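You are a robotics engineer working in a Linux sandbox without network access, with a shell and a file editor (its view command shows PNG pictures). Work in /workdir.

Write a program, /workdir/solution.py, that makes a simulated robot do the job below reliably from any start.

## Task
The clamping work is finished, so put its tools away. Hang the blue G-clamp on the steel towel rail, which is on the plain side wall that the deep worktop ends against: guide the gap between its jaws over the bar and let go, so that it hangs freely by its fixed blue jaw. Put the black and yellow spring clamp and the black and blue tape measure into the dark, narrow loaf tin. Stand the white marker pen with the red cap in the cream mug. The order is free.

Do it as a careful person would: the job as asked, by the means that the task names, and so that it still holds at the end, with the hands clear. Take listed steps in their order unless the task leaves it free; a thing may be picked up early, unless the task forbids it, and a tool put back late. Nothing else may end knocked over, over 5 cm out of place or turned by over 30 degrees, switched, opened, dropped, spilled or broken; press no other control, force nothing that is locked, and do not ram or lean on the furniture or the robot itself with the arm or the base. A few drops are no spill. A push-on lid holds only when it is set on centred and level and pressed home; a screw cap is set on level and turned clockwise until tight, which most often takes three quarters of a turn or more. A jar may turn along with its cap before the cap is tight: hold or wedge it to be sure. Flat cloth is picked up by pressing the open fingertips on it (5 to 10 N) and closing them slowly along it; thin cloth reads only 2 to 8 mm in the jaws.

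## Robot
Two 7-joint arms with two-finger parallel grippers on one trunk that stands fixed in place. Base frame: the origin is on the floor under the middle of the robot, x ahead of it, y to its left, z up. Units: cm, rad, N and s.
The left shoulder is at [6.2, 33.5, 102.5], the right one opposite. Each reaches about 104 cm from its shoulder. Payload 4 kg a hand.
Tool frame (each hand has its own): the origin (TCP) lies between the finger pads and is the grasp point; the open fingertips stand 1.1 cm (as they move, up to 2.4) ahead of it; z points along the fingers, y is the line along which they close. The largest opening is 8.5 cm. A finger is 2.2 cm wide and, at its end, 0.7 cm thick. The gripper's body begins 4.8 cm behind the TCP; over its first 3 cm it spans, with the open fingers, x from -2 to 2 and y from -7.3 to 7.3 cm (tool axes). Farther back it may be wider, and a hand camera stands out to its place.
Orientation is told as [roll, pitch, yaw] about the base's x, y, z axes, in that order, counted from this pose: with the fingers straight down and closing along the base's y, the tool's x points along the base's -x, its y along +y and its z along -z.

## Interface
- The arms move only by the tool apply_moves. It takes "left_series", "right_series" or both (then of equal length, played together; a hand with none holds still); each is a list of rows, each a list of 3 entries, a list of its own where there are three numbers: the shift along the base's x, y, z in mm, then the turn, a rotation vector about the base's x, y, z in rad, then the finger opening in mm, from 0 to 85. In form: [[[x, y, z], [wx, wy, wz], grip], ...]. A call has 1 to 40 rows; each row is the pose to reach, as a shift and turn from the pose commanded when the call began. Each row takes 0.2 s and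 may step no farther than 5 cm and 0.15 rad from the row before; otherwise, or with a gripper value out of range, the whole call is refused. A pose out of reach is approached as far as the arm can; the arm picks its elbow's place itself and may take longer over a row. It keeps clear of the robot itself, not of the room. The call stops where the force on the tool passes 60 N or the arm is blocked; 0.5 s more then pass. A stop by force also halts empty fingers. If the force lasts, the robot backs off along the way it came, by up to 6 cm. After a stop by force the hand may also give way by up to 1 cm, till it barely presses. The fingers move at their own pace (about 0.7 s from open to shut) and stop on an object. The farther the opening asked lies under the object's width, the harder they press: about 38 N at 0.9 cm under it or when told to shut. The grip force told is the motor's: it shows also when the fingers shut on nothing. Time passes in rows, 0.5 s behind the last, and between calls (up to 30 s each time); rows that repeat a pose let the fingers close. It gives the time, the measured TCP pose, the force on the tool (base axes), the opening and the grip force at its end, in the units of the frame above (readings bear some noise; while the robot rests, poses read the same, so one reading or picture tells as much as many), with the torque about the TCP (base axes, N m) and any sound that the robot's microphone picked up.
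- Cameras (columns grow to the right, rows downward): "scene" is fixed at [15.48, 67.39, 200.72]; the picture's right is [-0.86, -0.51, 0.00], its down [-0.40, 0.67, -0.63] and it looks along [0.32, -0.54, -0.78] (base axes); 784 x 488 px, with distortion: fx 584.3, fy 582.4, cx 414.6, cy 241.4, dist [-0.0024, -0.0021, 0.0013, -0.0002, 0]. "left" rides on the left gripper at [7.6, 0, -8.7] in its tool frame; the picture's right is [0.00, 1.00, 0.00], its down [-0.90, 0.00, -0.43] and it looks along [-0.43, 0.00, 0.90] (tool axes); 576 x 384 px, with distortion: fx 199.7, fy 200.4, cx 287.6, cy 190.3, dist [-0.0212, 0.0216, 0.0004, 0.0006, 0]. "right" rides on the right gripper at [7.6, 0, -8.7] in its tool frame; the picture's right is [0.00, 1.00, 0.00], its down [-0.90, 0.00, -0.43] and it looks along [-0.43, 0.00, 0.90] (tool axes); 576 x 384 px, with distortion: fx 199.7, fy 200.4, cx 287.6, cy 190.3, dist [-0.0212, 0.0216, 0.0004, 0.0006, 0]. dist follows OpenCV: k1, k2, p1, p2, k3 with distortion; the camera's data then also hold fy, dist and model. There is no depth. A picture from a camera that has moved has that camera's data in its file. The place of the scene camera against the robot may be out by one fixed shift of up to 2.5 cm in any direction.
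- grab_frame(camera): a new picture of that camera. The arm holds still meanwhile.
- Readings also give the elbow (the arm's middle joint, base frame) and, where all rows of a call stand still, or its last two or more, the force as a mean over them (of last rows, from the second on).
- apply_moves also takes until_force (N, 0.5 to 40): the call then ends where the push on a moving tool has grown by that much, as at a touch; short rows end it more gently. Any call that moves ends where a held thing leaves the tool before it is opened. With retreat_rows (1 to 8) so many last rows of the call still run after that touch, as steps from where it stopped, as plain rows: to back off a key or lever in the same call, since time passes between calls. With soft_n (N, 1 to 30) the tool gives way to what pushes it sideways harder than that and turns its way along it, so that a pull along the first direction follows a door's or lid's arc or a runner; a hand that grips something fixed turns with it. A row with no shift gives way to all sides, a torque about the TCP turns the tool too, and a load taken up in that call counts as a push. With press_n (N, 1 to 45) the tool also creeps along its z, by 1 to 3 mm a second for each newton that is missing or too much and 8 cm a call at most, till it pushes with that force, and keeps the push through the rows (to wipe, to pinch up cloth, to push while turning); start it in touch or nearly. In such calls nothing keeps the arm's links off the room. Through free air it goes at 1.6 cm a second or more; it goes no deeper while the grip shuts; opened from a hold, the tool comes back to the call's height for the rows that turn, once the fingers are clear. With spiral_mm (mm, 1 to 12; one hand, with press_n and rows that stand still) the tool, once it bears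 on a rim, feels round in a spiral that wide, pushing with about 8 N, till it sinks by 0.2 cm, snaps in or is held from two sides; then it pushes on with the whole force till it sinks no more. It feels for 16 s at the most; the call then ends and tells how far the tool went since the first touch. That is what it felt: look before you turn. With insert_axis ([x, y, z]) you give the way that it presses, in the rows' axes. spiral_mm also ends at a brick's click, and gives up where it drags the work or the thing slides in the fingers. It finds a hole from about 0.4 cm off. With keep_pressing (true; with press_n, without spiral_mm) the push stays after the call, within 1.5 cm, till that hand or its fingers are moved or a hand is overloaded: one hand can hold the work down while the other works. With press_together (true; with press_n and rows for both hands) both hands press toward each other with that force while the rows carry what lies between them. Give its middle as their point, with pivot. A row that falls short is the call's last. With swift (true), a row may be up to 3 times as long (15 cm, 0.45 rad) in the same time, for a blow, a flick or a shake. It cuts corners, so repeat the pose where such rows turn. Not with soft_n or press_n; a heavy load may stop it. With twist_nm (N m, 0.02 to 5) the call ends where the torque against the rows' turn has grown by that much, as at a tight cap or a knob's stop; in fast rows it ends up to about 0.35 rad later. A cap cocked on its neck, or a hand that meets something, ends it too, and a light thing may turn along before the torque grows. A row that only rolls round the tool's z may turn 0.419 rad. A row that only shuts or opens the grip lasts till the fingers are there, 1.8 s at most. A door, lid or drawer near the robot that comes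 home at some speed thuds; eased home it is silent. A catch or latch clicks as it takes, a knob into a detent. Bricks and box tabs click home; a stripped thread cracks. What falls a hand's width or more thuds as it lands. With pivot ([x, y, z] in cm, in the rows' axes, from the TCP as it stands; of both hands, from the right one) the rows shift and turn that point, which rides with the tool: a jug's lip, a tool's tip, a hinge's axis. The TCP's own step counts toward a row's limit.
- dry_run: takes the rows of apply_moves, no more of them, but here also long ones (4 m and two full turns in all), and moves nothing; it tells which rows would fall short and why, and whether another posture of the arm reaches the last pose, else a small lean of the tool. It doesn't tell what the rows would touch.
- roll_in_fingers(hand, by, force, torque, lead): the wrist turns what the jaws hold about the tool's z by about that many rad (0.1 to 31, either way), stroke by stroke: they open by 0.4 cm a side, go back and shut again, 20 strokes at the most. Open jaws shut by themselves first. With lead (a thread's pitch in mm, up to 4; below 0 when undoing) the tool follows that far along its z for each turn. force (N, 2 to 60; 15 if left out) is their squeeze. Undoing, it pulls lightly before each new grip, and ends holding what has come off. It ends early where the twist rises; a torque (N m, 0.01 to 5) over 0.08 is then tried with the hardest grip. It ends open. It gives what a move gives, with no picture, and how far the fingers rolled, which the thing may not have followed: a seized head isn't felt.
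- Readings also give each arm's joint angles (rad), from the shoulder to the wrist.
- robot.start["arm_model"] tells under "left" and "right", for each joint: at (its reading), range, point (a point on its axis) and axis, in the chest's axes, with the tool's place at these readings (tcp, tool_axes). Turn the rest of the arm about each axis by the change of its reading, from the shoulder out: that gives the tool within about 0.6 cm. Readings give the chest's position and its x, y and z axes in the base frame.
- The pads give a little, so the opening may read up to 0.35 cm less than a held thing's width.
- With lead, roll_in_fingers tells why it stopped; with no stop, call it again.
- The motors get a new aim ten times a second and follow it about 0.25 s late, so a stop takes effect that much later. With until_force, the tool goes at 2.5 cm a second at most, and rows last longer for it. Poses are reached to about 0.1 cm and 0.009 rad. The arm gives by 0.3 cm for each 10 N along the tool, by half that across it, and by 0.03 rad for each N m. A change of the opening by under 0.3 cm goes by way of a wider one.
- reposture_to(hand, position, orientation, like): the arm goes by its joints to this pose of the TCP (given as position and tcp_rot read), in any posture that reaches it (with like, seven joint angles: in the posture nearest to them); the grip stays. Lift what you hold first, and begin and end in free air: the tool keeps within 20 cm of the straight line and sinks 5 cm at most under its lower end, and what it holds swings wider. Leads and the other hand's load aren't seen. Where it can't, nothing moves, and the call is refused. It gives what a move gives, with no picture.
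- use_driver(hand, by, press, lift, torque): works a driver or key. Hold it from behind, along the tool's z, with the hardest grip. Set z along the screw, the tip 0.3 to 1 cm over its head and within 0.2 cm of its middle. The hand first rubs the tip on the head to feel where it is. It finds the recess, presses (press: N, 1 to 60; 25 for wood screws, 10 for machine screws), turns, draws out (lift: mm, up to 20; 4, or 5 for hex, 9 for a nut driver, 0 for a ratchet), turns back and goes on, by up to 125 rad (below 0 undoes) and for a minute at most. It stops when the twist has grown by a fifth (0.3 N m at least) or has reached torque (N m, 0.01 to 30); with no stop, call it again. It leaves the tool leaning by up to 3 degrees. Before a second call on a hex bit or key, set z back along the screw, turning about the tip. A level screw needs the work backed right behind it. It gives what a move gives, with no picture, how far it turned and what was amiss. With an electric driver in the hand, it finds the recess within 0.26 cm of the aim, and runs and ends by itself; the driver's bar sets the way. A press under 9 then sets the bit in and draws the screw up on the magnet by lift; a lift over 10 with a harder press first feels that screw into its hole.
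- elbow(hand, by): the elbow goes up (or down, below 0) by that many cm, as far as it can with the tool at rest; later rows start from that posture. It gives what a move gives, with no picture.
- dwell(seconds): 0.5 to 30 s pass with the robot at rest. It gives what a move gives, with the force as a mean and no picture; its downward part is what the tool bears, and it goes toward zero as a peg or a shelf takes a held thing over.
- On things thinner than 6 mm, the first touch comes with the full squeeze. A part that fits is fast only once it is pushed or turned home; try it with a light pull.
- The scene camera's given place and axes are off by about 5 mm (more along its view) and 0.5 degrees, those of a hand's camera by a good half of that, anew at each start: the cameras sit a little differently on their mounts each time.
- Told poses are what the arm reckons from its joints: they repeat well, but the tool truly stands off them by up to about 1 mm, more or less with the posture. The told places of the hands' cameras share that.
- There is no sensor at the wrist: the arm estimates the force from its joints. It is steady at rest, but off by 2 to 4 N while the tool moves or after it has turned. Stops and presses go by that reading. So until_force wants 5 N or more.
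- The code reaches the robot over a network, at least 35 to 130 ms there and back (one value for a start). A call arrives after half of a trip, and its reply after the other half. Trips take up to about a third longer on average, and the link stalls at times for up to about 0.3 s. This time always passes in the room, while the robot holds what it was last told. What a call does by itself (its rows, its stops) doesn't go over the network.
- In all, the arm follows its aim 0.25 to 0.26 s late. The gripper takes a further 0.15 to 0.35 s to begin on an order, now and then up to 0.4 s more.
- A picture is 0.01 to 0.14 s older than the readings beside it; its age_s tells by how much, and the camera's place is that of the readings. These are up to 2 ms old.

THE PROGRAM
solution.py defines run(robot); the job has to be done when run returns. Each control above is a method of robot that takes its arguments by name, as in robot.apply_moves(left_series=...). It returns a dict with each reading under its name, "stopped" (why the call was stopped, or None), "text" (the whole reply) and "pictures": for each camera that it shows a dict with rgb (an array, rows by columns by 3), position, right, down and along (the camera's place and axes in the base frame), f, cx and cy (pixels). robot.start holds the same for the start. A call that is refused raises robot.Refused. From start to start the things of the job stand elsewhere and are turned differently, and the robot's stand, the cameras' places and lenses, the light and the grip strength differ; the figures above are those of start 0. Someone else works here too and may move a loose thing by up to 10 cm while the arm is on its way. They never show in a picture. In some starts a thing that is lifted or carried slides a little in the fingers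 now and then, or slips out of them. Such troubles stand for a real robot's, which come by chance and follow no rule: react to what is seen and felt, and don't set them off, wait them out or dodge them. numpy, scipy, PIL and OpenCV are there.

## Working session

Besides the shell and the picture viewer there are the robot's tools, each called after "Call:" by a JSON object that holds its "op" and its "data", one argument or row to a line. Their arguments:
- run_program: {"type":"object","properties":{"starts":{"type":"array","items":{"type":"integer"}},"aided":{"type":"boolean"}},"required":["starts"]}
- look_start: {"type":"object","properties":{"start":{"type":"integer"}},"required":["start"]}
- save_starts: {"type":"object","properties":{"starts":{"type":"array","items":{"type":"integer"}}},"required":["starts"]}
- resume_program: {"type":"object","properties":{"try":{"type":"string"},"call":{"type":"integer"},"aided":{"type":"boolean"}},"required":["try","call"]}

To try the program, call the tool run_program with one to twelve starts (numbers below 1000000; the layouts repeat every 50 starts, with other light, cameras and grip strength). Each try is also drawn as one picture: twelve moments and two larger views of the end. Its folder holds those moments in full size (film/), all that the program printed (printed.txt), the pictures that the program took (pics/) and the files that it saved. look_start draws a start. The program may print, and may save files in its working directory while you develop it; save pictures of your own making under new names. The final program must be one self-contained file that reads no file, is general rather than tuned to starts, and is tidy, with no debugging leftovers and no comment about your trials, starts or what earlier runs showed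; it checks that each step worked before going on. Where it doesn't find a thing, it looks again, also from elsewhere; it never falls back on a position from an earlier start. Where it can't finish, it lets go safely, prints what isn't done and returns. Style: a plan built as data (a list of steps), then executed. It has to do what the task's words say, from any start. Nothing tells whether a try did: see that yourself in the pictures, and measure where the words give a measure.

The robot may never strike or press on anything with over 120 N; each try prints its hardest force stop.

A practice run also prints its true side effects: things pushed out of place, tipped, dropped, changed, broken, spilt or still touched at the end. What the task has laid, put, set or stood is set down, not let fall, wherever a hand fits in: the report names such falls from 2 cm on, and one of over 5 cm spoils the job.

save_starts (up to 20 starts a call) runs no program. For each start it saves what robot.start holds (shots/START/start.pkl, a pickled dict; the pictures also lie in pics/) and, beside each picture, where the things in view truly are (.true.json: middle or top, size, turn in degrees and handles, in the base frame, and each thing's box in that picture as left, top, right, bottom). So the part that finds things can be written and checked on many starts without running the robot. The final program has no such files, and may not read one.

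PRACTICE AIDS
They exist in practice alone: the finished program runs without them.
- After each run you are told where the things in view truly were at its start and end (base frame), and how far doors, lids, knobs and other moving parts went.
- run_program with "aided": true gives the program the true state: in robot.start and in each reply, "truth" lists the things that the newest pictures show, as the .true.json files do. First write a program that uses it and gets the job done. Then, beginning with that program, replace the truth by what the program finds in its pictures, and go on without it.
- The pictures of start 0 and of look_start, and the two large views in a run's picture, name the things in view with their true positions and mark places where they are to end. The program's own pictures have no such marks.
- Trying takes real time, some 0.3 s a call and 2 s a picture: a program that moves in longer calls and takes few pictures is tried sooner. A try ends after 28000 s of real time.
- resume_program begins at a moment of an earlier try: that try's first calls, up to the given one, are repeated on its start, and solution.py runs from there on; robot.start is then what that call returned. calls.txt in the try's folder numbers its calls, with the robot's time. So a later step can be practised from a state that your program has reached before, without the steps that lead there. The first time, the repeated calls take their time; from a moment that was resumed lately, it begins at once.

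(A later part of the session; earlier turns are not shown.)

```bash
cd /workdir && cat src/i_eyes.py src/f_rig.py
```

```text
# ------------------------------------------------------------ keeping watch

SEEK_ORDER = [G_CLAMP, MUG, SPRING_CLAMP, TAPE, TIN, MARKER]
WITHIN_REACH = np.array([(x, y) for x in (15, 45, 75, 105) for y in range(-105, 106, 30)
                         if 15 < np.hypot(x - 6, abs(y) - 33) < 100], float)
SURE = 0.45
NEAREST_LOOK = {TIN: 23.0}


class Eyes:
    """Brings the scene and the loads up to date from pictures."""

    def __init__(self, rig, scene):
        self.rig, self.scene = rig, scene
        self.rail_views = []

    def others(self, name):
        held = [(SHAPES[load.name], self.rig.held(hand)) for hand, load in self.rig.loads.items() if load.name != name]
        return self.scene.others(name) + held

    def expected(self, name, picture):
        """How well a picture bears out the pose in which a thing is thought to rest."""
        pose = self.scene.poses[name]
        return close_patch(picture, SHAPES[name], pose, self.others(name)).judge(pose)

    def spot(self, name, picture, reach=13):
        """The best match for a resting thing at or near the place where it is thought to be."""
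        shape, pose, others = SHAPES[name], self.scene.poses[name], self.others(name)
        there = settle(shape, picture, pose, others)
        near = seek(shape, picture, [pose[:2, 3]], reach, others)
        return near if near.pose is not None and near.rank > there.rank + 0.05 else there

    def scan(self, picture, places):
        """Seeks the things that are missing around the places, and fits them again among their neighbours."""
        held = [load.name for load in self.rig.loads.values()]
        missing = [name for name in SEEK_ORDER if name not in self.scene.poses and name not in held]
        for name in missing * 2:
            if name in self.scene.poses:
                sighting = settle(SHAPES[name], picture, self.scene.poses[name], self.others(name))
            else:
                sighting = seek(SHAPES[name], picture, places, 16, self.others(name))
            if sighting.merit > SURE and self.scene.on_worktop(sighting.pose[:2, 3]):
                self.scene.move(name, sighting.pose)

    def refresh(self, picture, reach=50, whole=0.85):
        """Fixes the loose things that a hand's camera sees whole and from above, and tells their names.

        whole is the share of a thing that has to show. A poorer view counts only where it shows that a thing has been moved.
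        """
        fixed = []
        for name in [name for name in SEEK_ORDER if name in self.scene.poses and name not in self.scene.homes]:
            pose = self.scene.poses[name]
            line = picture.eye - carry(pose, SHAPES[name].centre[None])[0]
            if NEAREST_LOOK.get(name, 0) < np.linalg.norm(line) < reach:
                sighting = self.spot(name, picture)
                if sighting.visible > whole and sighting.merit > SURE and unit(line)[2] > 0.74:
                    self.scene.move(name, sighting.pose)
                    self.scene.doubted.discard(name)
                    fixed.append(name)
                elif (sighting.merit > SURE and displacement(SHAPES[name], pose, sighting.pose) > 3
                      and sighting.rank > self.expected(name, picture).rank + 0.25):
                    self.scene.move(name, sighting.pose)
                    self.scene.doubted.add(name)
        return fixed

    def confirm(self, name, pictures, tolerance):
        """Whether a resting thing is where it is thought to be; None if no picture shows that place well."""
        pose = self.scene.poses[name]
        views = [(self.expected(name, picture), picture) for picture in pictures
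                 if np.linalg.norm(picture.eye - pose[:3, 3]) > NEAREST_LOOK.get(name, 0)]
        expected, picture = max(views, key=lambda view: view[0].visible, default=(Sighting(), None))
        if expected.visible < 0.55:
            return None
        sighting = self.spot(name, picture)
        offset = (sighting.pose - pose)[:3, 3]
        across = np.linalg.norm(np.cross(offset, unit(picture.eye - pose[:3, 3])))
        stays = max(across, np.linalg.norm(offset) / 2.5) < tolerance or sighting.rank < expected.rank + 0.1
        return bool(stays and sighting.match > 0.3)

    def fit_load(self, hand, pictures):
        """Finds how a held thing sits in the fingers. It can slide and turn between the pads; a heavy one can also twist them."""
        load, tool = self.rig.loads[hand], self.rig.tool(hand)
        shape, believed = SHAPES[load.name], self.rig.held(hand)
        pads = tool @ shift(0, 0, fingertip(self.rig.opening(hand)) - 0.8)
        turns, freedoms = turn(Y, np.radians([0, -15, 15, -35, 35, -60, 60, -90, 90])), [0, 2, 4]
        if shape.weight > 3:
            turns, freedoms = np.concatenate([turns, turn(X, np.radians([-20, 20, -45, 45, -80, 80]))]), [0, 2, 4, 3, 5]
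        seeds = pads @ turns @ inverse(pads) @ believed
        patches = [close_patch(picture, shape, seeds[:3], self.others(load.name)) for picture in pictures]

        def score(pose):
            slip, angle = apart(inverse(pads) @ pose @ inverse(believed) @ pads, np.eye(4))
            return sum(patch.fit(pose) for patch in patches) - shape.radius * (0.08 * slip ** 2 + 0.5 * angle ** 2)

        pose = max((polish(score, seed, pads, freedoms[:4]) for seed in seeds), key=score)
        pose = polish(score, pose, pads, freedoms, step=0.4)
        if score(pose) > score(believed) + 0.1 * shape.radius:
            load.pose = inverse(tool) @ pose

    def add_rail_view(self, picture, afresh):
        """Fits the rail to this and the earlier views, and tells whether this one bears it out."""
        views = self.rail_views + [RailView(picture)]
        results = [fit_rail(views, self.scene.rail)] if self.scene.rail is not None else []
        if afresh:
            joints = [self.rig.arms[hand].chain(self.rig.joints(hand))[0] for hand in HANDS]
            results.append(find_rail(views, np.vstack(joints + [pose[:3, 3] for pose in self.scene.poses.values()])))
        pose, supports = max(results, key=lambda result: sum(result[1]))
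        if supports[-1] > SURE:
            near = [view for view in views if np.linalg.norm(view.picture.eye - pose[:3, 3]) < 75]
            self.rail_views = near[-4:] if len(near) > 1 else views
            self.scene.set_rail(pose)
        return supports[-1] > SURE

    def at_home(self, name, home, picture):
        """Whether a picture shows the thing at home; if so, its pose there is noted."""
        self.refresh(picture)
        shape, others = SHAPES[name], self.others(name)
        if home == TIN:
            sighting = seek(shape, picture, [self.scene.poses[TIN][:2, 3]], 10, others, WORKTOP + TIN_FLOOR)
            inside = sighting.pose is not None and SHAPES[TIN].parts[0].box.at(self.scene.poses[TIN]).distance(sighting.pose[:3, 3]) < 0
        else:
            seeds = self.scene.settled_poses(name, home)
            patch = close_patch(picture, shape, seeds, others)
            seed = max(seeds, key=patch.fit)
            patch = close_patch(picture, shape, seed, others)
            sighting = patch.judge(polish(lambda pose: patch.fit(pose) - 0.2 * displacement(shape, seed, pose) ** 2,
                                          seed, seed, list(range(6)), step=0.4))
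            inside = displacement(shape, seed, sighting.pose) < 4
        if not (inside and sighting.merit > 0.25):
            return False
        self.scene.poses[name], self.scene.homes[name] = sighting.pose, home
        return True


# ------------------------------------------------------ working the robot

@dataclass
class Load:
    """A thing in a hand, and its pose in the tool's frame."""
    name: str
    pose: np.ndarray


class Dropped(Setback):
    def __init__(self, name, pose):
        super().__init__(f"the {name} left the fingers")
        self.name, self.pose = name, pose


class Rig:
    """The robot's controls and readings, in poses and centimetres."""

    def __init__(self, robot):
        self.robot, self.readings = robot, dict(robot.start)
        chest = np.array(robot.start["chest position"], float)
        self.arms = {hand: Arm(robot.start["arm_model"][hand], chest) for hand in HANDS}
        self.grips = {hand: WIDE_OPEN for hand in HANDS}
        self.loads = {}
        self.scene_shift = np.zeros(3)

    def tool(self, hand):
        pose = shift(self.readings[f"{hand}_position"])
        pose[:3, :3] = Rotation.from_euler("xyz", self.readings[f"{hand}_tcp_rot"]).as_matrix()
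        return pose @ FINGERS_DOWN

    def joints(self, hand):
        return np.array(self.readings[f"{hand}_joint angles"], float)

    def opening(self, hand):
        return float(np.clip(self.readings[f"{hand}_gripper_width"], 0, WIDE_OPEN))

    def force(self, hand):
        return np.array(self.readings[f"{hand}_ft_force"], float)

    def held(self, hand):
        return self.tool(hand) @ self.loads[hand].pose

    def burden(self, hand):
        """Balls around a hand and what it holds, in the tool's frame."""
        load = self.loads.get(hand)
        held = [carry_balls(load.pose, SHAPES[load.name].balls)] if load else []
        return np.vstack([hand_balls(self.opening(hand))] + held)

    def cluster(self, hand):
        """The room that an arm takes up, with its hand and load."""
        return Cluster(np.vstack([self.arms[hand].balls(self.joints(hand)), carry_balls(self.tool(hand), self.burden(hand))]))

    def look(self, camera, masking_loads=False):
        """A new picture, in which the robot, and if wished what it holds, is marked as blocking the view."""
        data = dict(self.robot.grab_frame(camera=camera)["pictures"][camera])
        if camera == "scene":
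            data["position"] = data["position"] + self.scene_shift
        balls = [self.arms[hand].balls(self.joints(hand)) for hand in HANDS]
        balls += [carry_balls(self.tool(hand), hand_outline(self.opening(hand))) for hand in HANDS]
        if masking_loads:
            balls += [carry_balls(self.held(hand), SHAPES[load.name].balls + [0, 0, 0, 0.7]) for hand, load in self.loads.items()]
        return Picture(data, np.vstack(balls))

    def _call(self, control, **arguments):
        """Uses a control and tells whether it was stopped; notices a load that is gone."""
        try:
            reply = getattr(self.robot, control)(**arguments)
        except self.robot.Refused as refusal:
            raise Refusal(f"the robot refused a move ({refusal})") from refusal
        self.readings.update(reply)
        if reply["stopped"] and self.loads:
            self.readings.update(self.robot.dwell(seconds=0.8))
        for hand, load in list(self.loads.items()):
            if self.opening(hand) < 0.6:
                pose = self.held(hand)
                del self.loads[hand]
                self.set_grip(hand, 2.0)
                raise Dropped(load.name, pose)
        return bool(reply["stopped"])

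    def set_grip(self, hand, opening):
        if opening != self.grips[hand]:
            self.grips[hand] = opening
            self._call("apply_moves", **{f"{hand}_series": [[[0, 0, 0], [0, 0, 0], 10 * opening]] * 2})

    def slide(self, hand, poses, step=2.0, touch=None):
        """Moves in straight lines through the poses and tells whether a touch of so many newtons ended it."""
        start = self.tool(hand)
        way = np.concatenate([between(a, b, step, 0.08) for a, b in zip([start, *poses], poses)])
        offsets, vectors = twist(start, way)
        rows = [[(10 * offset).tolist(), vector.tolist(), 10 * self.grips[hand]] for offset, vector in zip(offsets, vectors)]
        stopped = self._call("apply_moves", **{f"{hand}_series": rows}, **({"until_force": touch} if touch else {}))
        if not (stopped and touch):
            self._expect(hand, poses[-1])
        return stopped

    def swing(self, hand, postures, end):
        """Goes by the joints through the postures, in pieces short enough to keep to the checked way."""
        arm, way = self.arms[hand], []
        for a, b in zip(postures, postures[1:]):
            distance = apart(*arm.chain(np.array([a, b]))[2])[0]
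            way += list(np.linspace(a, b, 2 + int(max(abs(b - a).max() / 1.0, distance / 30)))[1:])
        while way:
            origin, posture = self.tool(hand), self.joints(hand)
            pose = arm.chain(way[0])[2] if way[1:] else end
            try:
                if self._reposture(hand, pose, way[0]):
                    self._reposture(hand, origin, posture)
                    raise Setback(f"the {hand} arm was stopped on its way and went back")
            except Refusal:
                if abs(way[0] - posture).max() > 0.15:
                    way.insert(0, (posture + way[0]) / 2)
                    continue
                self.slide(hand, [pose])
            self._expect(hand, pose)
            del way[0]

    def _reposture(self, hand, pose, posture):
        m = pose @ FINGERS_DOWN
        angles = [np.arctan2(m[2, 1], m[2, 2]), np.arctan2(-m[2, 0], np.hypot(m[0, 0], m[1, 0])), yaw_of(m)]
        return self._call("reposture_to", hand=hand, position=pose[:3, 3].tolist(),
                          orientation=[float(angle) for angle in angles], like=posture.tolist())

    def _expect(self, hand, pose):
        distance, angle = apart(self.tool(hand), pose)
        if distance > 1.2 or angle > 0.1:
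            raise Setback(f"the {hand} hand ended {distance:.1f} cm and {angle:.2f} rad off its aim")
```

```bash
cd /workdir && cat src/g_scene.py src/c_shapes.py; cat dev_hooks.py; cat sb.sh tr.sh
```

```text
# ------------------------------------- what is where, and where it shall go

SPARE_PLACE = "worktop"
TIN_FLOOR, MUG_FLOOR, MUG_RIM = 0.4, 0.7, 9.5
SEAT = np.array([7.0, 1.0, 0])
GAP_MIDDLE = 5.3
# How far from the middle of the mug the pen passes its rim, and how it leans.
PEN_STANCES = [(0.5, 0.0), (1.5, 0.0), (2.5, 0.14), (2.5, 0.28), (2.5, 0.4), (2.5, 0.52)]


@dataclass
class Goals:
    """Ways for a held thing, four poses each, that end where it is let go; and what each costs."""
    ways: np.ndarray
    costs: np.ndarray


def lowered(poses, costs, heights):
    return Goals(shift(np.array(heights)[:, None] * Z) @ poses[:, None], costs)


class Scene:
    """What is believed about the room. Poses are those of the things that no hand holds."""

    def __init__(self):
        self.poses, self.homes, self.last_seen, self.spare_places = {}, {}, {}, {}
        self.rail = self.bench = None
        self.doubted = {RAIL}

    def others(self, name):
        """Shapes and poses of all but a thing and its contents."""
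        return [(SHAPES[each], pose) for each, pose in self.poses.items() if name not in (each, self.homes.get(each, ""))]

    def move(self, name, pose):
        """Notes where a thing rests; what has been put into it goes along."""
        old = self.poses.get(name, pose)
        if SHAPES[name].symmetric and old[:3, 0] @ pose[:3, 0] < 0:
            pose = pose @ turn(Z, np.pi)
        for each in [each for each, home in self.homes.items() if home == name]:
            self.poses[each] = pose @ inverse(old) @ self.poses[each]
        self.poses[name] = self.last_seen[name] = pose

    def forget(self, name):
        self.poses.pop(name, None)
        self.homes.pop(name, None)

    def solids(self, but=None):
        return [solid for shape, pose in self.others(but) for solid in shape.solids(pose)]

    def set_rail(self, rail):
        """Also sets the bench's frame: on the worktop, level with the foremost thing, x to the back."""
        self.rail = rail
        resting = [pose[:3, 3] for pose in self.last_seen.values() if pose[2, 3] < WORKTOP + 4]
        depths = carry(inverse(rail), np.array(resting or [80 * X]))[:, 0]
        foremost = depths[abs(depths).argmin()]
        self.bench = rail @ shift(foremost, 0, WORKTOP - rail[2, 3]) @ turn(Z, 0 if foremost > 0 else np.pi)

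    def fittings(self):
        """The wall and the rail."""
        if self.rail is None:
            return []
        parts = [rod("", (-RAIL_HALF, 0, 0), (RAIL_HALF, 0, 0), 2 * RAIL_RADIUS)]
        parts += [rod("", (x, RAIL_RADIUS, 0), (x, -RAIL_DEPTH, 0), 2.4 * RAIL_RADIUS) for x in (-RAIL_HALF, RAIL_HALF)]
        return [box.at(self.rail) for box in [Box(shift(0, -RAIL_DEPTH - 50, 0), (300, 50, 300))] + [part.box for part in parts]]

    def room(self):
        """All that is fixed, with a rising allowance for whatever stands at the back of the worktop."""
        solids = TRUNK + self.fittings() + [Box(shift(0, 0, WORKTOP - 50), (300, 300, 50)), Box(shift(-75, 0, 100), (50, 300, 200))]
        if self.bench is not None:
            solids += [Box(self.bench @ shift(74, 0, 0), (50, 300, 5)),
                       Box(self.bench @ shift(27, 0, 5) @ turn(Y, -np.pi / 4) @ shift(0, 0, -50), (300, 300, 50))]
        return solids

    def no_fly(self):
        """The layer over the worktop in which loose things may stand."""
        if self.bench is None:
            return Box(shift(0, 0, WORKTOP), (300, 300, 10.5))
        return Box(self.bench @ shift(90, 0, 0), (100, 300, 10.5))

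    def exposure(self, poses):
        """How badly a thing would fall from each pose, from 0 low over the worktop to 1 high up or over the floor."""
        bench = shift(45, 0, WORKTOP) if self.bench is None else self.bench
        depth, _, height = np.moveaxis((inverse(bench) @ poses)[..., :3, 3], -1, 0)
        return np.maximum(ramp(depth, 1, -4), ramp(height, 30, 50))

    def on_worktop(self, place):
        """Whether a thing could rest at a place."""
        return self.bench is None or (inverse(self.bench) @ shift(*place, WORKTOP))[0, 3] > -25

    def landmarks(self, name):
        """Points that a camera should take in to see a thing or the rail."""
        if name == RAIL:
            return carry(self.rail, RAIL_LINE[::2])
        corners = SHAPES[name].corners
        return carry(self.poses[name], corners[::len(corners) // 14 | 1])

    def goals(self, name, home):
        return {RAIL: self._on_rail, TIN: self._in_tin, MUG: self._in_mug, SPARE_PLACE: self._set_aside}[home](name)

    def settled_poses(self, name, home):
        """Poses in which a thing may have come to rest on the rail or in the mug."""
        if home == RAIL:
            along, skew, seat = combinations(np.arange(-18, 18.1, 0.75), np.radians(np.arange(-50, 51, 20)), [-1.5, 0, 1])
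            hooks = SEAT + seat[:, None] * Y
            swing = np.arctan2(*(hooks - SHAPES[name].balance)[:, 1::-1].T)
            return self.rail @ shift(along[:, None] * X) @ turn(Z, skew) @ turn(Y, -np.pi / 2) @ turn(Z, -swing) @ shift(-hooks)
        yaw, (out, lean) = np.radians(np.arange(0, 360, 15))[:, None], np.array(PEN_STANCES).T
        rim = shift(self.poses[MUG][:3, 3]) @ turn(Z, yaw) @ shift(out[:, None] * X + MUG_RIM * Z) @ turn(Y, lean - np.pi / 2)
        return (rim @ shift((6.7 - (MUG_RIM - MUG_FLOOR) / np.cos(lean))[:, None] * X)).reshape(-1, 4, 4)

    def _on_rail(self, name):
        """The gap between the jaws passes level over the bar, and then the fixed jaw comes down on it."""
        along, skew, tip, lean = combinations([-15, -11, -6, 0, 6, 11, 15], np.radians([-35, -25, -12, 0, 12, 25, 35]),
                                              np.radians([-4, 4, 14]), np.radians([-20, -10, 0, 10, 20]))
        seats = SEAT - (1 / np.cos(skew) - 1)[:, None] * 1.2 * Y
        seated = shift(along[:, None] * X) @ turn(Y, lean) @ turn(X, tip) @ turn(Z, skew) @ turn(Y, -np.pi / 2) @ shift(-seats)
        lift = SEAT[0] - GAP_MIDDLE
        offsets = np.array([(0, 10.5, lift), (0, 7, lift), (0, 0, lift), (0, 0, 0)])
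        ways = self.rail @ shift(along[:, None, None] * X) @ turn(X, tip)[:, None] @ shift(offsets) @ turn(X, -tip)[:, None]
        costs = (along / 18) ** 2 + 2 * skew ** 2 + 6 * skew ** 4 + 3 * abs(tip - 0.07) + 2 * abs(lean) + 6 * lean ** 2
        return Goals(ways @ shift(-along[:, None, None] * X) @ seated[:, None], costs)

    def _in_mug(self, name):
        """The pen goes in cap up, foot first."""
        leans = np.radians([-20, -10, 0, 10, 20])
        yaw, a, b = combinations(np.radians(np.arange(0, 360, 15)), leans[1:-1], leans)
        poses = turn(Z, yaw) @ turn(X, a) @ turn(Y, b - np.pi / 2) @ shift(2.3 * X)
        poses[:, 2, 3] += MUG_FLOOR - carry(poses, SHAPES[name].corners)[..., 2].min(axis=1)
        return lowered(shift(self.poses[MUG][:3, 3]) @ poses, 1.5 * abs(a) + 6 * b ** 2, [12, MUG_RIM, 5, 0])

    def _tilted(self, shape, yaws):
        """The resting attitudes with the tilts that a far reach calls for, and their resting heights."""
        rest, yaw, a, b = combinations(range(len(shape.rests)), yaws, np.radians(np.arange(-45, 46, 9)), np.radians(np.arange(-24, 25, 12)))
        attitudes = np.array(shape.rests)[rest]
        heights = attitudes[:, 2, 3].copy()
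        attitudes[:, 2, 3] = 0
        return turn(X, a) @ turn(Y, b) @ turn(Z, yaw) @ attitudes, heights, 0.8 * np.hypot(a, b)

    def _set_aside(self, name):
        shape = SHAPES[name]
        poses, heights, costs = self._tilted(shape, np.radians(np.arange(0, 360, 30)))
        poses[:, 2, 3] = -carry(poses, shape.corners)[..., 2].min(axis=1)
        costs = costs + 0.6 * (poses[:, 2, 3] - heights)
        index, x, y = combinations(np.argsort(costs)[:300], [-4, 0, 4], [-4, 0, 4])
        poses = shift(*self.spare_places[name][:2, 3], WORKTOP) @ shift(np.c_[x, y, 0 * x]) @ poses[index]
        free = clearance(poses, shape.balls, self.solids(name)) > 0.5
        return lowered(poses[free], (costs[index] + 0.15 * np.hypot(x, y))[free], [12, 8, 4.5, 0])

    def _tin_relief(self, scale):
        """Heights of the tin's floor, walls and contents on a grid about its middle."""
        x, y = np.meshgrid(np.arange(-20 * scale, 20 * scale) / scale, np.arange(-20 * scale, 20 * scale) / scale)
        relief = (TIN_FLOOR + 6.2 * np.maximum(np.maximum(abs(x) - 10.5, abs(y) - 4.6), 0)).astype(np.float32)
        for name in [name for name, home in self.homes.items() if home == TIN]:
            corners, layer = carry(inverse(self.poses[TIN]) @ self.poses[name], SHAPES[name].corners), np.zeros_like(relief)
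            cv2.fillConvexPoly(layer, cv2.convexHull(((corners[:, :2] + 20) * scale).astype(np.int32)), corners[:, 2].max())
            relief = np.maximum(relief, layer)
        return relief

    def _in_tin(self, name, scale=5):
        """The thing is lowered onto the relief; low, roomy places near an end of the tin cost least."""
        shape, relief = SHAPES[name], self._tin_relief(scale)
        attitudes, heights, tilts = self._tilted(shape, np.arange(4) * np.pi / 2)
        x, y = combinations(np.arange(-8.8, 8.9, 0.8), np.arange(-2.4, 2.5, 0.6))
        widened = cv2.dilate(relief, np.ones((7, 7)))
        poses, costs = [], []
        for attitude, height, tilt in zip(attitudes, heights, tilts):
            points = carry(attitude, shape.corners)
            columns, rows = (np.round((points[:, i] + offset[:, None] + 20) * scale).astype(int) for i, offset in enumerate((x, y)))
            z, roomy_z = ((levels[rows, columns] - points[:, 2]).max(axis=1) for levels in (relief, widened))
            drop = z - TIN_FLOOR - height
            cost = tilt + 0.5 * drop + 0.15 * (roomy_z - z) + 0.15 * np.maximum(10.3 - abs(x) - abs(points[:, 0]).max(), 0)
            for i in np.argsort(cost)[:40]:
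                for above in (0, 1, 2, 3):
                    if drop[i] + above < 4.4 and cost[i] < 4:
                        poses.append(shift(x[i], y[i], z[i] + above) @ attitude)
                        costs.append(cost[i] + 0.9 * above)
        return lowered(self.poses[TIN] @ np.reshape(poses, (-1, 4, 4)), np.array(costs), [12, 8, 4.5, 0])


# ------------------------------------------------------ the things' shapes

@dataclass
class Part:
    """A convex piece of a thing, with the names of the telling colours that it shows."""
    colour: str
    corners: np.ndarray
    box: Box


def rod(colour, start, end, width, height=None):
    """A straight piece: round if no height is given, else a bar with blunt edges."""
    start, end = np.array(start, float), np.array(end, float)
    along = unit(end - start)
    across = unit(np.cross(Z, along)) if abs(along[2]) < 0.99 else Y
    pose = shift((start + end) / 2)
    pose[:3, :3] = np.stack([along, across, np.cross(along, across)], axis=1)
    half = np.array([np.linalg.norm(end - start), width, height or width]) / 2
    angles = np.linspace(0, 2 * np.pi, 16 if width > 4 else 8, endpoint=False) + np.pi / 8
    ring = np.stack([np.cos(angles), np.sin(angles)], axis=1)
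    ring = ring / np.abs(ring).max(axis=1, keepdims=True) if height or width <= 4 else ring
    corners = np.vstack([np.c_[np.full(len(ring), side), ring] for side in (-1, 1)]) * half
    return Part(colour, carry(pose, corners), Box(pose, half, round=height is None))


def rods(colour, line, width, height):
    """Bars along a polyline in the plane z = 0, lapping a little so that bends stay closed."""
    line = np.c_[line, np.zeros(len(line))]
    return [rod(colour, a - 0.2 * unit(b - a), b + 0.2 * unit(b - a), width, height) for a, b in zip(line, line[1:])]


def block(colour, corners):
    corners = np.array(corners, float)
    low, high = corners.min(axis=0), corners.max(axis=0)
    return Part(colour, corners, Box(shift((low + high) / 2), (high - low) / 2))


@dataclass
class Site:
    """Where a thing can be pinched; bite is how far the fingertips should reach past the point."""
    point: tuple
    closing: tuple
    width: float
    bite: float
    cost: float = 0.0


@dataclass
class Shape:
    """A thing's parts, the colour to seek it by, the attitudes it can rest in and its pinch sites."""
    parts: list
    key: str
    rests: list
    sites: list = field(default_factory=list)
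    walls: list = field(default_factory=list)
    weight: float = 1.0
    balance: tuple = (0, 0, 0)
    symmetric: bool = False

    def __post_init__(self):
        self.corners = np.vstack([part.corners for part in self.parts])
        self.spans = np.cumsum([0] + [len(part.corners) for part in self.parts])
        self.middles = np.array([part.box.pose[:3, 3] for part in self.parts])
        self.colours = sorted({colour for part in self.parts for colour in part.colour.split()})
        self.paints = [[float(colour in part.colour.split()) for colour in self.colours] for part in self.parts]
        self.centre = (self.corners.min(axis=0) + self.corners.max(axis=0)) / 2
        self.radius = np.linalg.norm(self.corners - self.centre, axis=1).max()
        points = np.vstack([self.corners, self.middles] + [(part.corners + middle) / 2 for part, middle in zip(self.parts, self.middles)])
        spread = np.unique(np.round(points / 2.2), axis=0, return_index=True)[1]
        self.balls = np.c_[points[spread], np.full(len(spread), 0.8)]

    def solids(self, pose):
        return [box.at(pose) for box in self.walls or [part.box for part in self.parts]]


def displacement(shape, start, end):
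    """How far the farthest-moved corner of a thing goes between two poses."""
    ends = [end, end @ turn(Z, np.pi)] if shape.symmetric else [end]
    return min(np.linalg.norm(carry(each, shape.corners) - carry(start, shape.corners), axis=1).max() for each in ends)


def g_clamp_shape():
    """x runs from the screw's handle to the fixed jaw, y from the jaws to the spine."""
    line = [(-3.6, -1.2), (-3.6, 1.1), (-2.85, 3.0), (-0.95, 3.75), (6.2, 3.75), (8.1, 3.0), (8.85, 1.1), (8.85, -2.0)]
    parts = rods("blue", line, 2.2, 1.5) + [
        rod("blue", (7.6, -2.3, 0), (8.7, -2.3, 0), 2.2), rod("blue", (-4.8, -2.3, 0), (-2.5, -2.3, 0), 2.4),
        rod("steel", (-9.7, -2.3, 0), (-4.8, -2.3, 0), 1.2), rod("steel", (-2.5, -2.3, 0), (1.9, -2.3, 0), 1.2),
        rod("steel", (1.9, -2.3, 0), (2.8, -2.3, 0), 2.2), rod("steel", (-9.1, -5.0, 0), (-9.1, 1.0, 0), 0.6)]
    across_all = [Site((x, 0.98, 0), Y, 7.7, 1.8) for x in (-0.7, -0.2, 0.4)]
    on_spine = [Site((x, 3.75, 0), Y, 2.2, 1.5, 1.5) for x in (1.1, 2.4, 3.6, 4.6)]
    sites = across_all + on_spine + [Site((-3.6, 0.1, 0), X, 2.3, 1.5, 1.5)]
    return Shape(parts, "blue", [shift(0, 0, 1.05) @ turn(X, roll) for roll in (-0.1, np.pi + 0.1)], sites, weight=7.0, balance=(1.0, 0.5, 0))


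def spring_clamp_shape():
    """x runs from the handles to the jaws."""
    parts = [rod("yellow", (5.5, 0, 0), (7.55, 0, 0), 1.45, 2.0), rod("", (0.6, 0, -1.1), (0.6, 0, 1.1), 1.4)]
    for side in (-1, 1):
        parts += rods("dark", np.array([(-3.4, 3.0), (0, 2.2), (4.2, 2.0), (6.0, 1.2)]) * [1, side], 1.45, 1.9)
        parts += [rod("yellow", (-7.7, 3.9 * side, 0), (-3.1, 3.6 * side, 0), 1.15, 2.1),
                  rod("dark", (-6.3, 3.35 * side, 0), (-3.4, 2.7 * side, 0), 0.7, 1.7)]
    sites = [Site((x, side * y, 0), unit((0.23 * side, 1, 0)), 1.5, 1.1, cost)
             for side in (-1, 1) for x, y, cost in ((-2.1, 2.7, 0.0), (-5.2, 3.5, 3.5))]
    return Shape(parts, "yellow", [shift(0, 0, 1.25)], sites + [Site((1, 0, 0), Y, 5.95, 1.1, 0.3)])


def tape_shape():
    """It stands on its flat side; y is the axis of its spool."""
    arc = np.linspace(0, np.pi, 9)
    outline = list(zip(3.3 * np.cos(arc) - 0.1, 3.2 * np.sin(arc) + 0.1)) + [(-3.4, -3.2), (3.3, -3.2)]
    parts = [block("dark", [(x, y, z) for x, z in outline for y in (-1.5, 1.5)]),
             rod("blue", (-0.2, -1.7, 0.1), (-0.2, -1.5, 0.1), 5.2), rod("blue", (-0.2, 1.5, 0.1), (-0.2, 1.7, 0.1), 5.2),
             rod("blue", (1.3, 0, 3.2), (2.6, 0, 2.4), 1.5, 0.6),
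             rod("", (-2.1, -1.8, 0.1), (1.7, -1.8, 0.1), 0.1, 2.3), rod("", (-1.2, 1.9, 0.4), (0.8, 1.9, 0.4), 0.1, 4.4)]
    lying = [shift(0, 0, 1.7) @ turn(X, side * np.pi / 2) for side in (-1, 1)]
    sites = [Site((0, 0, 0.8), Y, 3.5, 1.7), Site((0, 0, -0.8), X, 7.1, 1.2, 1.8), Site((0, 0, 0), Z, 6.7, 1.2, 1.2)]
    return Shape(parts, "blue", [shift(0, 0, 3.3)] + lying, sites, weight=2.0)


def marker_shape():
    """x runs from the foot to the cap."""
    parts = [rod("red", (1.9, 0, 0), (6.6, 0, 0), 1.7), rod("red red-dot", (-6.75, 0, 0), (-6.1, 0, 0), 1.4)]
    parts += [rod("white", (x, 0, 0), (x + 2.6, 0, 0), 1.6) for x in (-6.1, -3.5, -0.9)]
    sites = [Site((x, 0, 0), Y, 1.8, 1.0, cost) for x, cost in ((4.6, 0.0), (3.6, 0.1), (-4.6, 0.2))]
    return Shape(parts, "red", [shift(0, 0, 0.9)], sites, weight=0.3)


def tin_shape():
    """x runs along the tin; the origin is on the worktop."""
    def outline(x, y, z):
        return [(sx * (x - a), sy * (y - b), z) for sx in (-1, 1) for sy in (-1, 1) for a, b in ((0, 1), (0.3, 0.3), (1, 0))]

    parts = [block("dark", outline(10.7, 4.8, 0) + outline(12.35, 6.4, 6.9)), block("dark hollow", outline(11.6, 5.65, 7))]
    walls = [Box(shift(0, 0, -0.8), (11, 5, 0.2))]
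    for yaw, out, half in ((0, 11.6, 6.4), (1, 5.65, 12.35), (2, 11.6, 6.4), (3, 5.65, 12.35)):
        side = turn(Z, yaw * np.pi / 2)
        walls += [Box(side @ shift(out - 0.4, 0, 3.5) @ turn(Y, 0.16), (0.15, half, 3.5)),
                  Box(side @ shift(out + 0.38, 0, 6.7), (0.38, half, 0.3))]
    return Shape(parts, "dark", [np.eye(4)], walls=walls, symmetric=True)


def mug_shape():
    """x points to the handle; the origin is on the worktop."""
    handle = [(3.8, 0, 8.0), (6.3, 0, 7.9), (7.2, 0, 6.2), (6.3, 0, 3.6), (3.8, 0, 2.4)]
    parts = [rod("cream", (0, 0, 0.2), (0, 0, 9.5), 7.8), rod("cream shaded", (0, 0, 9.4), (0, 0, 9.5), 6.8)]
    return Shape(parts + [rod("cream", a, b, 1.4, 0.9) for a, b in zip(handle, handle[1:])], "cream", [np.eye(4)])


G_CLAMP, SPRING_CLAMP, TAPE, MARKER, TIN, MUG = (
    "G-clamp", "spring clamp", "tape measure", "marker pen", "loaf tin", "mug")
SHAPES = {G_CLAMP: g_clamp_shape(), SPRING_CLAMP: spring_clamp_shape(), TAPE: tape_shape(),
          MARKER: marker_shape(), TIN: tin_shape(), MUG: mug_shape()}


# ===== development hooks (not part of the final program) =====
import pickle as _pickle, time as _time, functools as _ft
np.set_printoptions(precision=2, suppress=True, linewidth=200)
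_D = dict(n=0, log=open("trace.txt", "w"), recs=[], job=None)
def _say(*a):
    t = _D["job"].rig.readings.get("time_s", 0) if _D["job"] else 0
    print("%6.1f" % t, "%3d" % _time.process_time(), *a, file=_D["log"], flush=True)
def _ps(P):
    return "None" if P is None else "(%.1f %.1f %.1f y%d)" % (*P[:3, 3], np.degrees(yaw_of(P)))
def _ss(s):
    return "%s m%.2f v%.2f o%.2f" % (_ps(s.pose), s.match, s.visible, s.outline)
def _hook(cls, name, after=None, before=None):
    f = getattr(cls, name)
    @_ft.wraps(f)
    def g(self, *a, **k):
        if before: before(self, *a, **k)
        r = f(self, *a, **k)
        try:
            if after: after(self, r, *a, **k)
        except Exception as e: _say("hook error", name, repr(e))
        return r
    setattr(cls, name, g)
def _state(job):
    return dict(poses=dict(job.scene.poses), homes=dict(job.scene.homes), rail=job.scene.rail, shift=job.rig.scene_shift.copy(),
                loads={h: (l.name, l.pose.copy()) for h, l in job.rig.loads.items()},
                readings={k: v for k, v in job.rig.readings.items() if k not in ("pictures", "arm_model", "text")})
def _dump():
    _pickle.dump(_D["recs"], open("recs.pkl", "wb"))
def _looked(rig, picture, camera, **k):
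    if _D["recs"]: _D["recs"][-1]["after"] = _state(_D["job"])
    picture.tag = "#%d%s" % (len(_D["recs"]), camera[0])
    _D["recs"].append(dict(camera=camera, before=_state(_D["job"]), options=k, truth=_D.get("truth")))
    _say("look", picture.tag, picture.eye.round(0)); _dump()
class _Spy:
    def __init__(s, robot): s._r = robot
    def __getattr__(s, n): return getattr(s._r, n)
    def reposture_to(s, **k):
        try: return s._r.reposture_to(**k)
        except s._r.Refused:
            rig = _D["job"].rig; _say("REFUSED", k["hand"], "from", rig.joints(k["hand"]).tolist(), "to", np.round(k["like"], 2).tolist(), "other", rig.joints(other(k["hand"])).tolist()); raise
    def grab_frame(s, **k):
        r = s._r.grab_frame(**k); _D["truth"] = r.get("truth"); return r
_hook(Job, "__init__", before=lambda s, robot: None, after=lambda s, r, robot: (_D.update(job=s), _pickle.dump({k: v for k, v in robot.start.items() if k != "pictures"}, open("start.pkl", "wb"))))
_hook(Rig, "look", _looked)
def _called(rig, r, control, **k):
    h = k.get("hand") or ("left" if "left_series" in k else "right")
    _say("  ", control[:6], h[0], _ps(rig.tool(h)), "w%.2f/%d" % (rig.opening(h), rig.readings[h + "_gripper_force"]), "F", rig.force(h).round(0), (rig.readings.get("stopped") or "")[:90],
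         rig.readings.get("sound") or rig.readings.get("sounds") or "")
_hook(Rig, "_call", _called)
_hook(Eyes, "spot", lambda e, r, name, p, *a: _say("   spot", p.tag, name, _ss(r), "d%.2f" % (displacement(SHAPES[name], e.scene.poses[name], r.pose))))
_hook(Eyes, "scan", lambda e, r, p, pl: _say("   scan", p.tag, *[n[:2] + _ps(P) for n, P in e.scene.poses.items()]))
_hook(Eyes, "confirm", lambda e, r, name, ps, t: _say("   confirm", *[p.tag for p in ps], name, r))
def _hold(G):
    g = inverse(G); return "at%s z%s y%s" % ((g[:3, 3] + 1.5 * g[:3, 2]).round(1), g[:3, 2].round(2), g[:3, 1].round(2))
_hook(Eyes, "fit_load", lambda e, r, h, ps: _say("   fit_load", *[p.tag for p in ps], "d%.2f" % displacement(SHAPES[e.rig.loads[h].name], _D["was"], e.rig.loads[h].pose), _hold(e.rig.loads[h].pose)), before=lambda e, h, ps: _D.update(was=e.rig.loads[h].pose))
_hook(Eyes, "add_rail_view", lambda e, r, p, afresh: _say("   rail", p.tag, r, _ps(e.scene.rail), max(_D.pop("sups", [[0]]), key=sum)))
_hook(Eyes, "at_home", lambda e, r, n, h, p: _say("   at_home", p.tag, n, r, _ps(e.scene.poses.get(n)), _D.get("judged")))
_hook(Patch, "judge", lambda s, r, pose: _D.update(judged=_ss(r)))
_fr = fit_rail
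def fit_rail(views, pose):
    r = _fr(views, pose); _D.setdefault("sups", []).append(np.round(r[1], 2)); return r
def _st(s):
    return "None" if not s else "%s c%.1f lean%d w%.1f" % (s.hand, s.cost, np.degrees(np.arccos(np.clip(-s.keys[min(3, len(s.keys) - 1)][2, 2], -1, 1))), s.width)
_hook(Planner, "pick", lambda p, r, n, *a: _say("PICK", n, _st(r[0]), _hold(r[1])))
_hook(Planner, "place", lambda p, r, h, home, *a: _say("PLACE", home, _st(r), _ps(r.keys[3] @ p.rig.loads[h].pose) if r else ""))
_hook(Planner, "handover", lambda p, r, *a, **k: _say("HANDOVER", _hold(r[2]) if r else None))
_hook(Planner, "viewpoint", lambda p, r, h, *a, **k: _say("   viewpoint", h, _st(r)))
_hook(Job, "carry_out", before=lambda j, step: _say("=====", step.title), after=lambda j, r, step: _say("=====", r))
_print = print
def print(*a, **k):
    _print(*a, **k)
    if "file" not in k:
        _say("!!!!!", *a)
        import sys, traceback
        if sys.exc_info()[0] and not issubclass(sys.exc_info()[0], Setback): _say("BUG", traceback.format_exc())
_run = run
def run(robot):
    try:
        _run(_Spy(robot))
    finally:
        if _D["recs"]: _D["recs"][-1]["after"] = _state(_D["job"])
        _dump()
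        _print("sim time %.0f" % _D["job"].rig.readings["time_s"], "pictures", len(_D["recs"]))
#!/bin/bash
# setbacks of a batch
for d in runs/$1_*; do echo "${d#runs/} $(tail -1 $d/printed.txt)"; grep '!!!!!\|BUG\|hook error' $d/trace.txt | grep -v "All the" | sed 's/  */ /g; s/!!!!! [^:]*://' | cut -c1-130; done
#!/bin/bash
# tr.sh run [from] [to]
grep -v "viewpoint\|  spot\| look #\|scan #" $( [ -d runs/$1 ] && echo runs/$1 || echo runs/$1*)/trace.txt | awk -v a=${2:-0} -v b=${3:-9999} '$1>=a && $1<=b' | cut -c1-200 | awk '/repost/{n++; last=$0; next} {if(n){print last, "x" n; n=0} print}' | sed 's/  */ /g; s/apply_/mv/'
```

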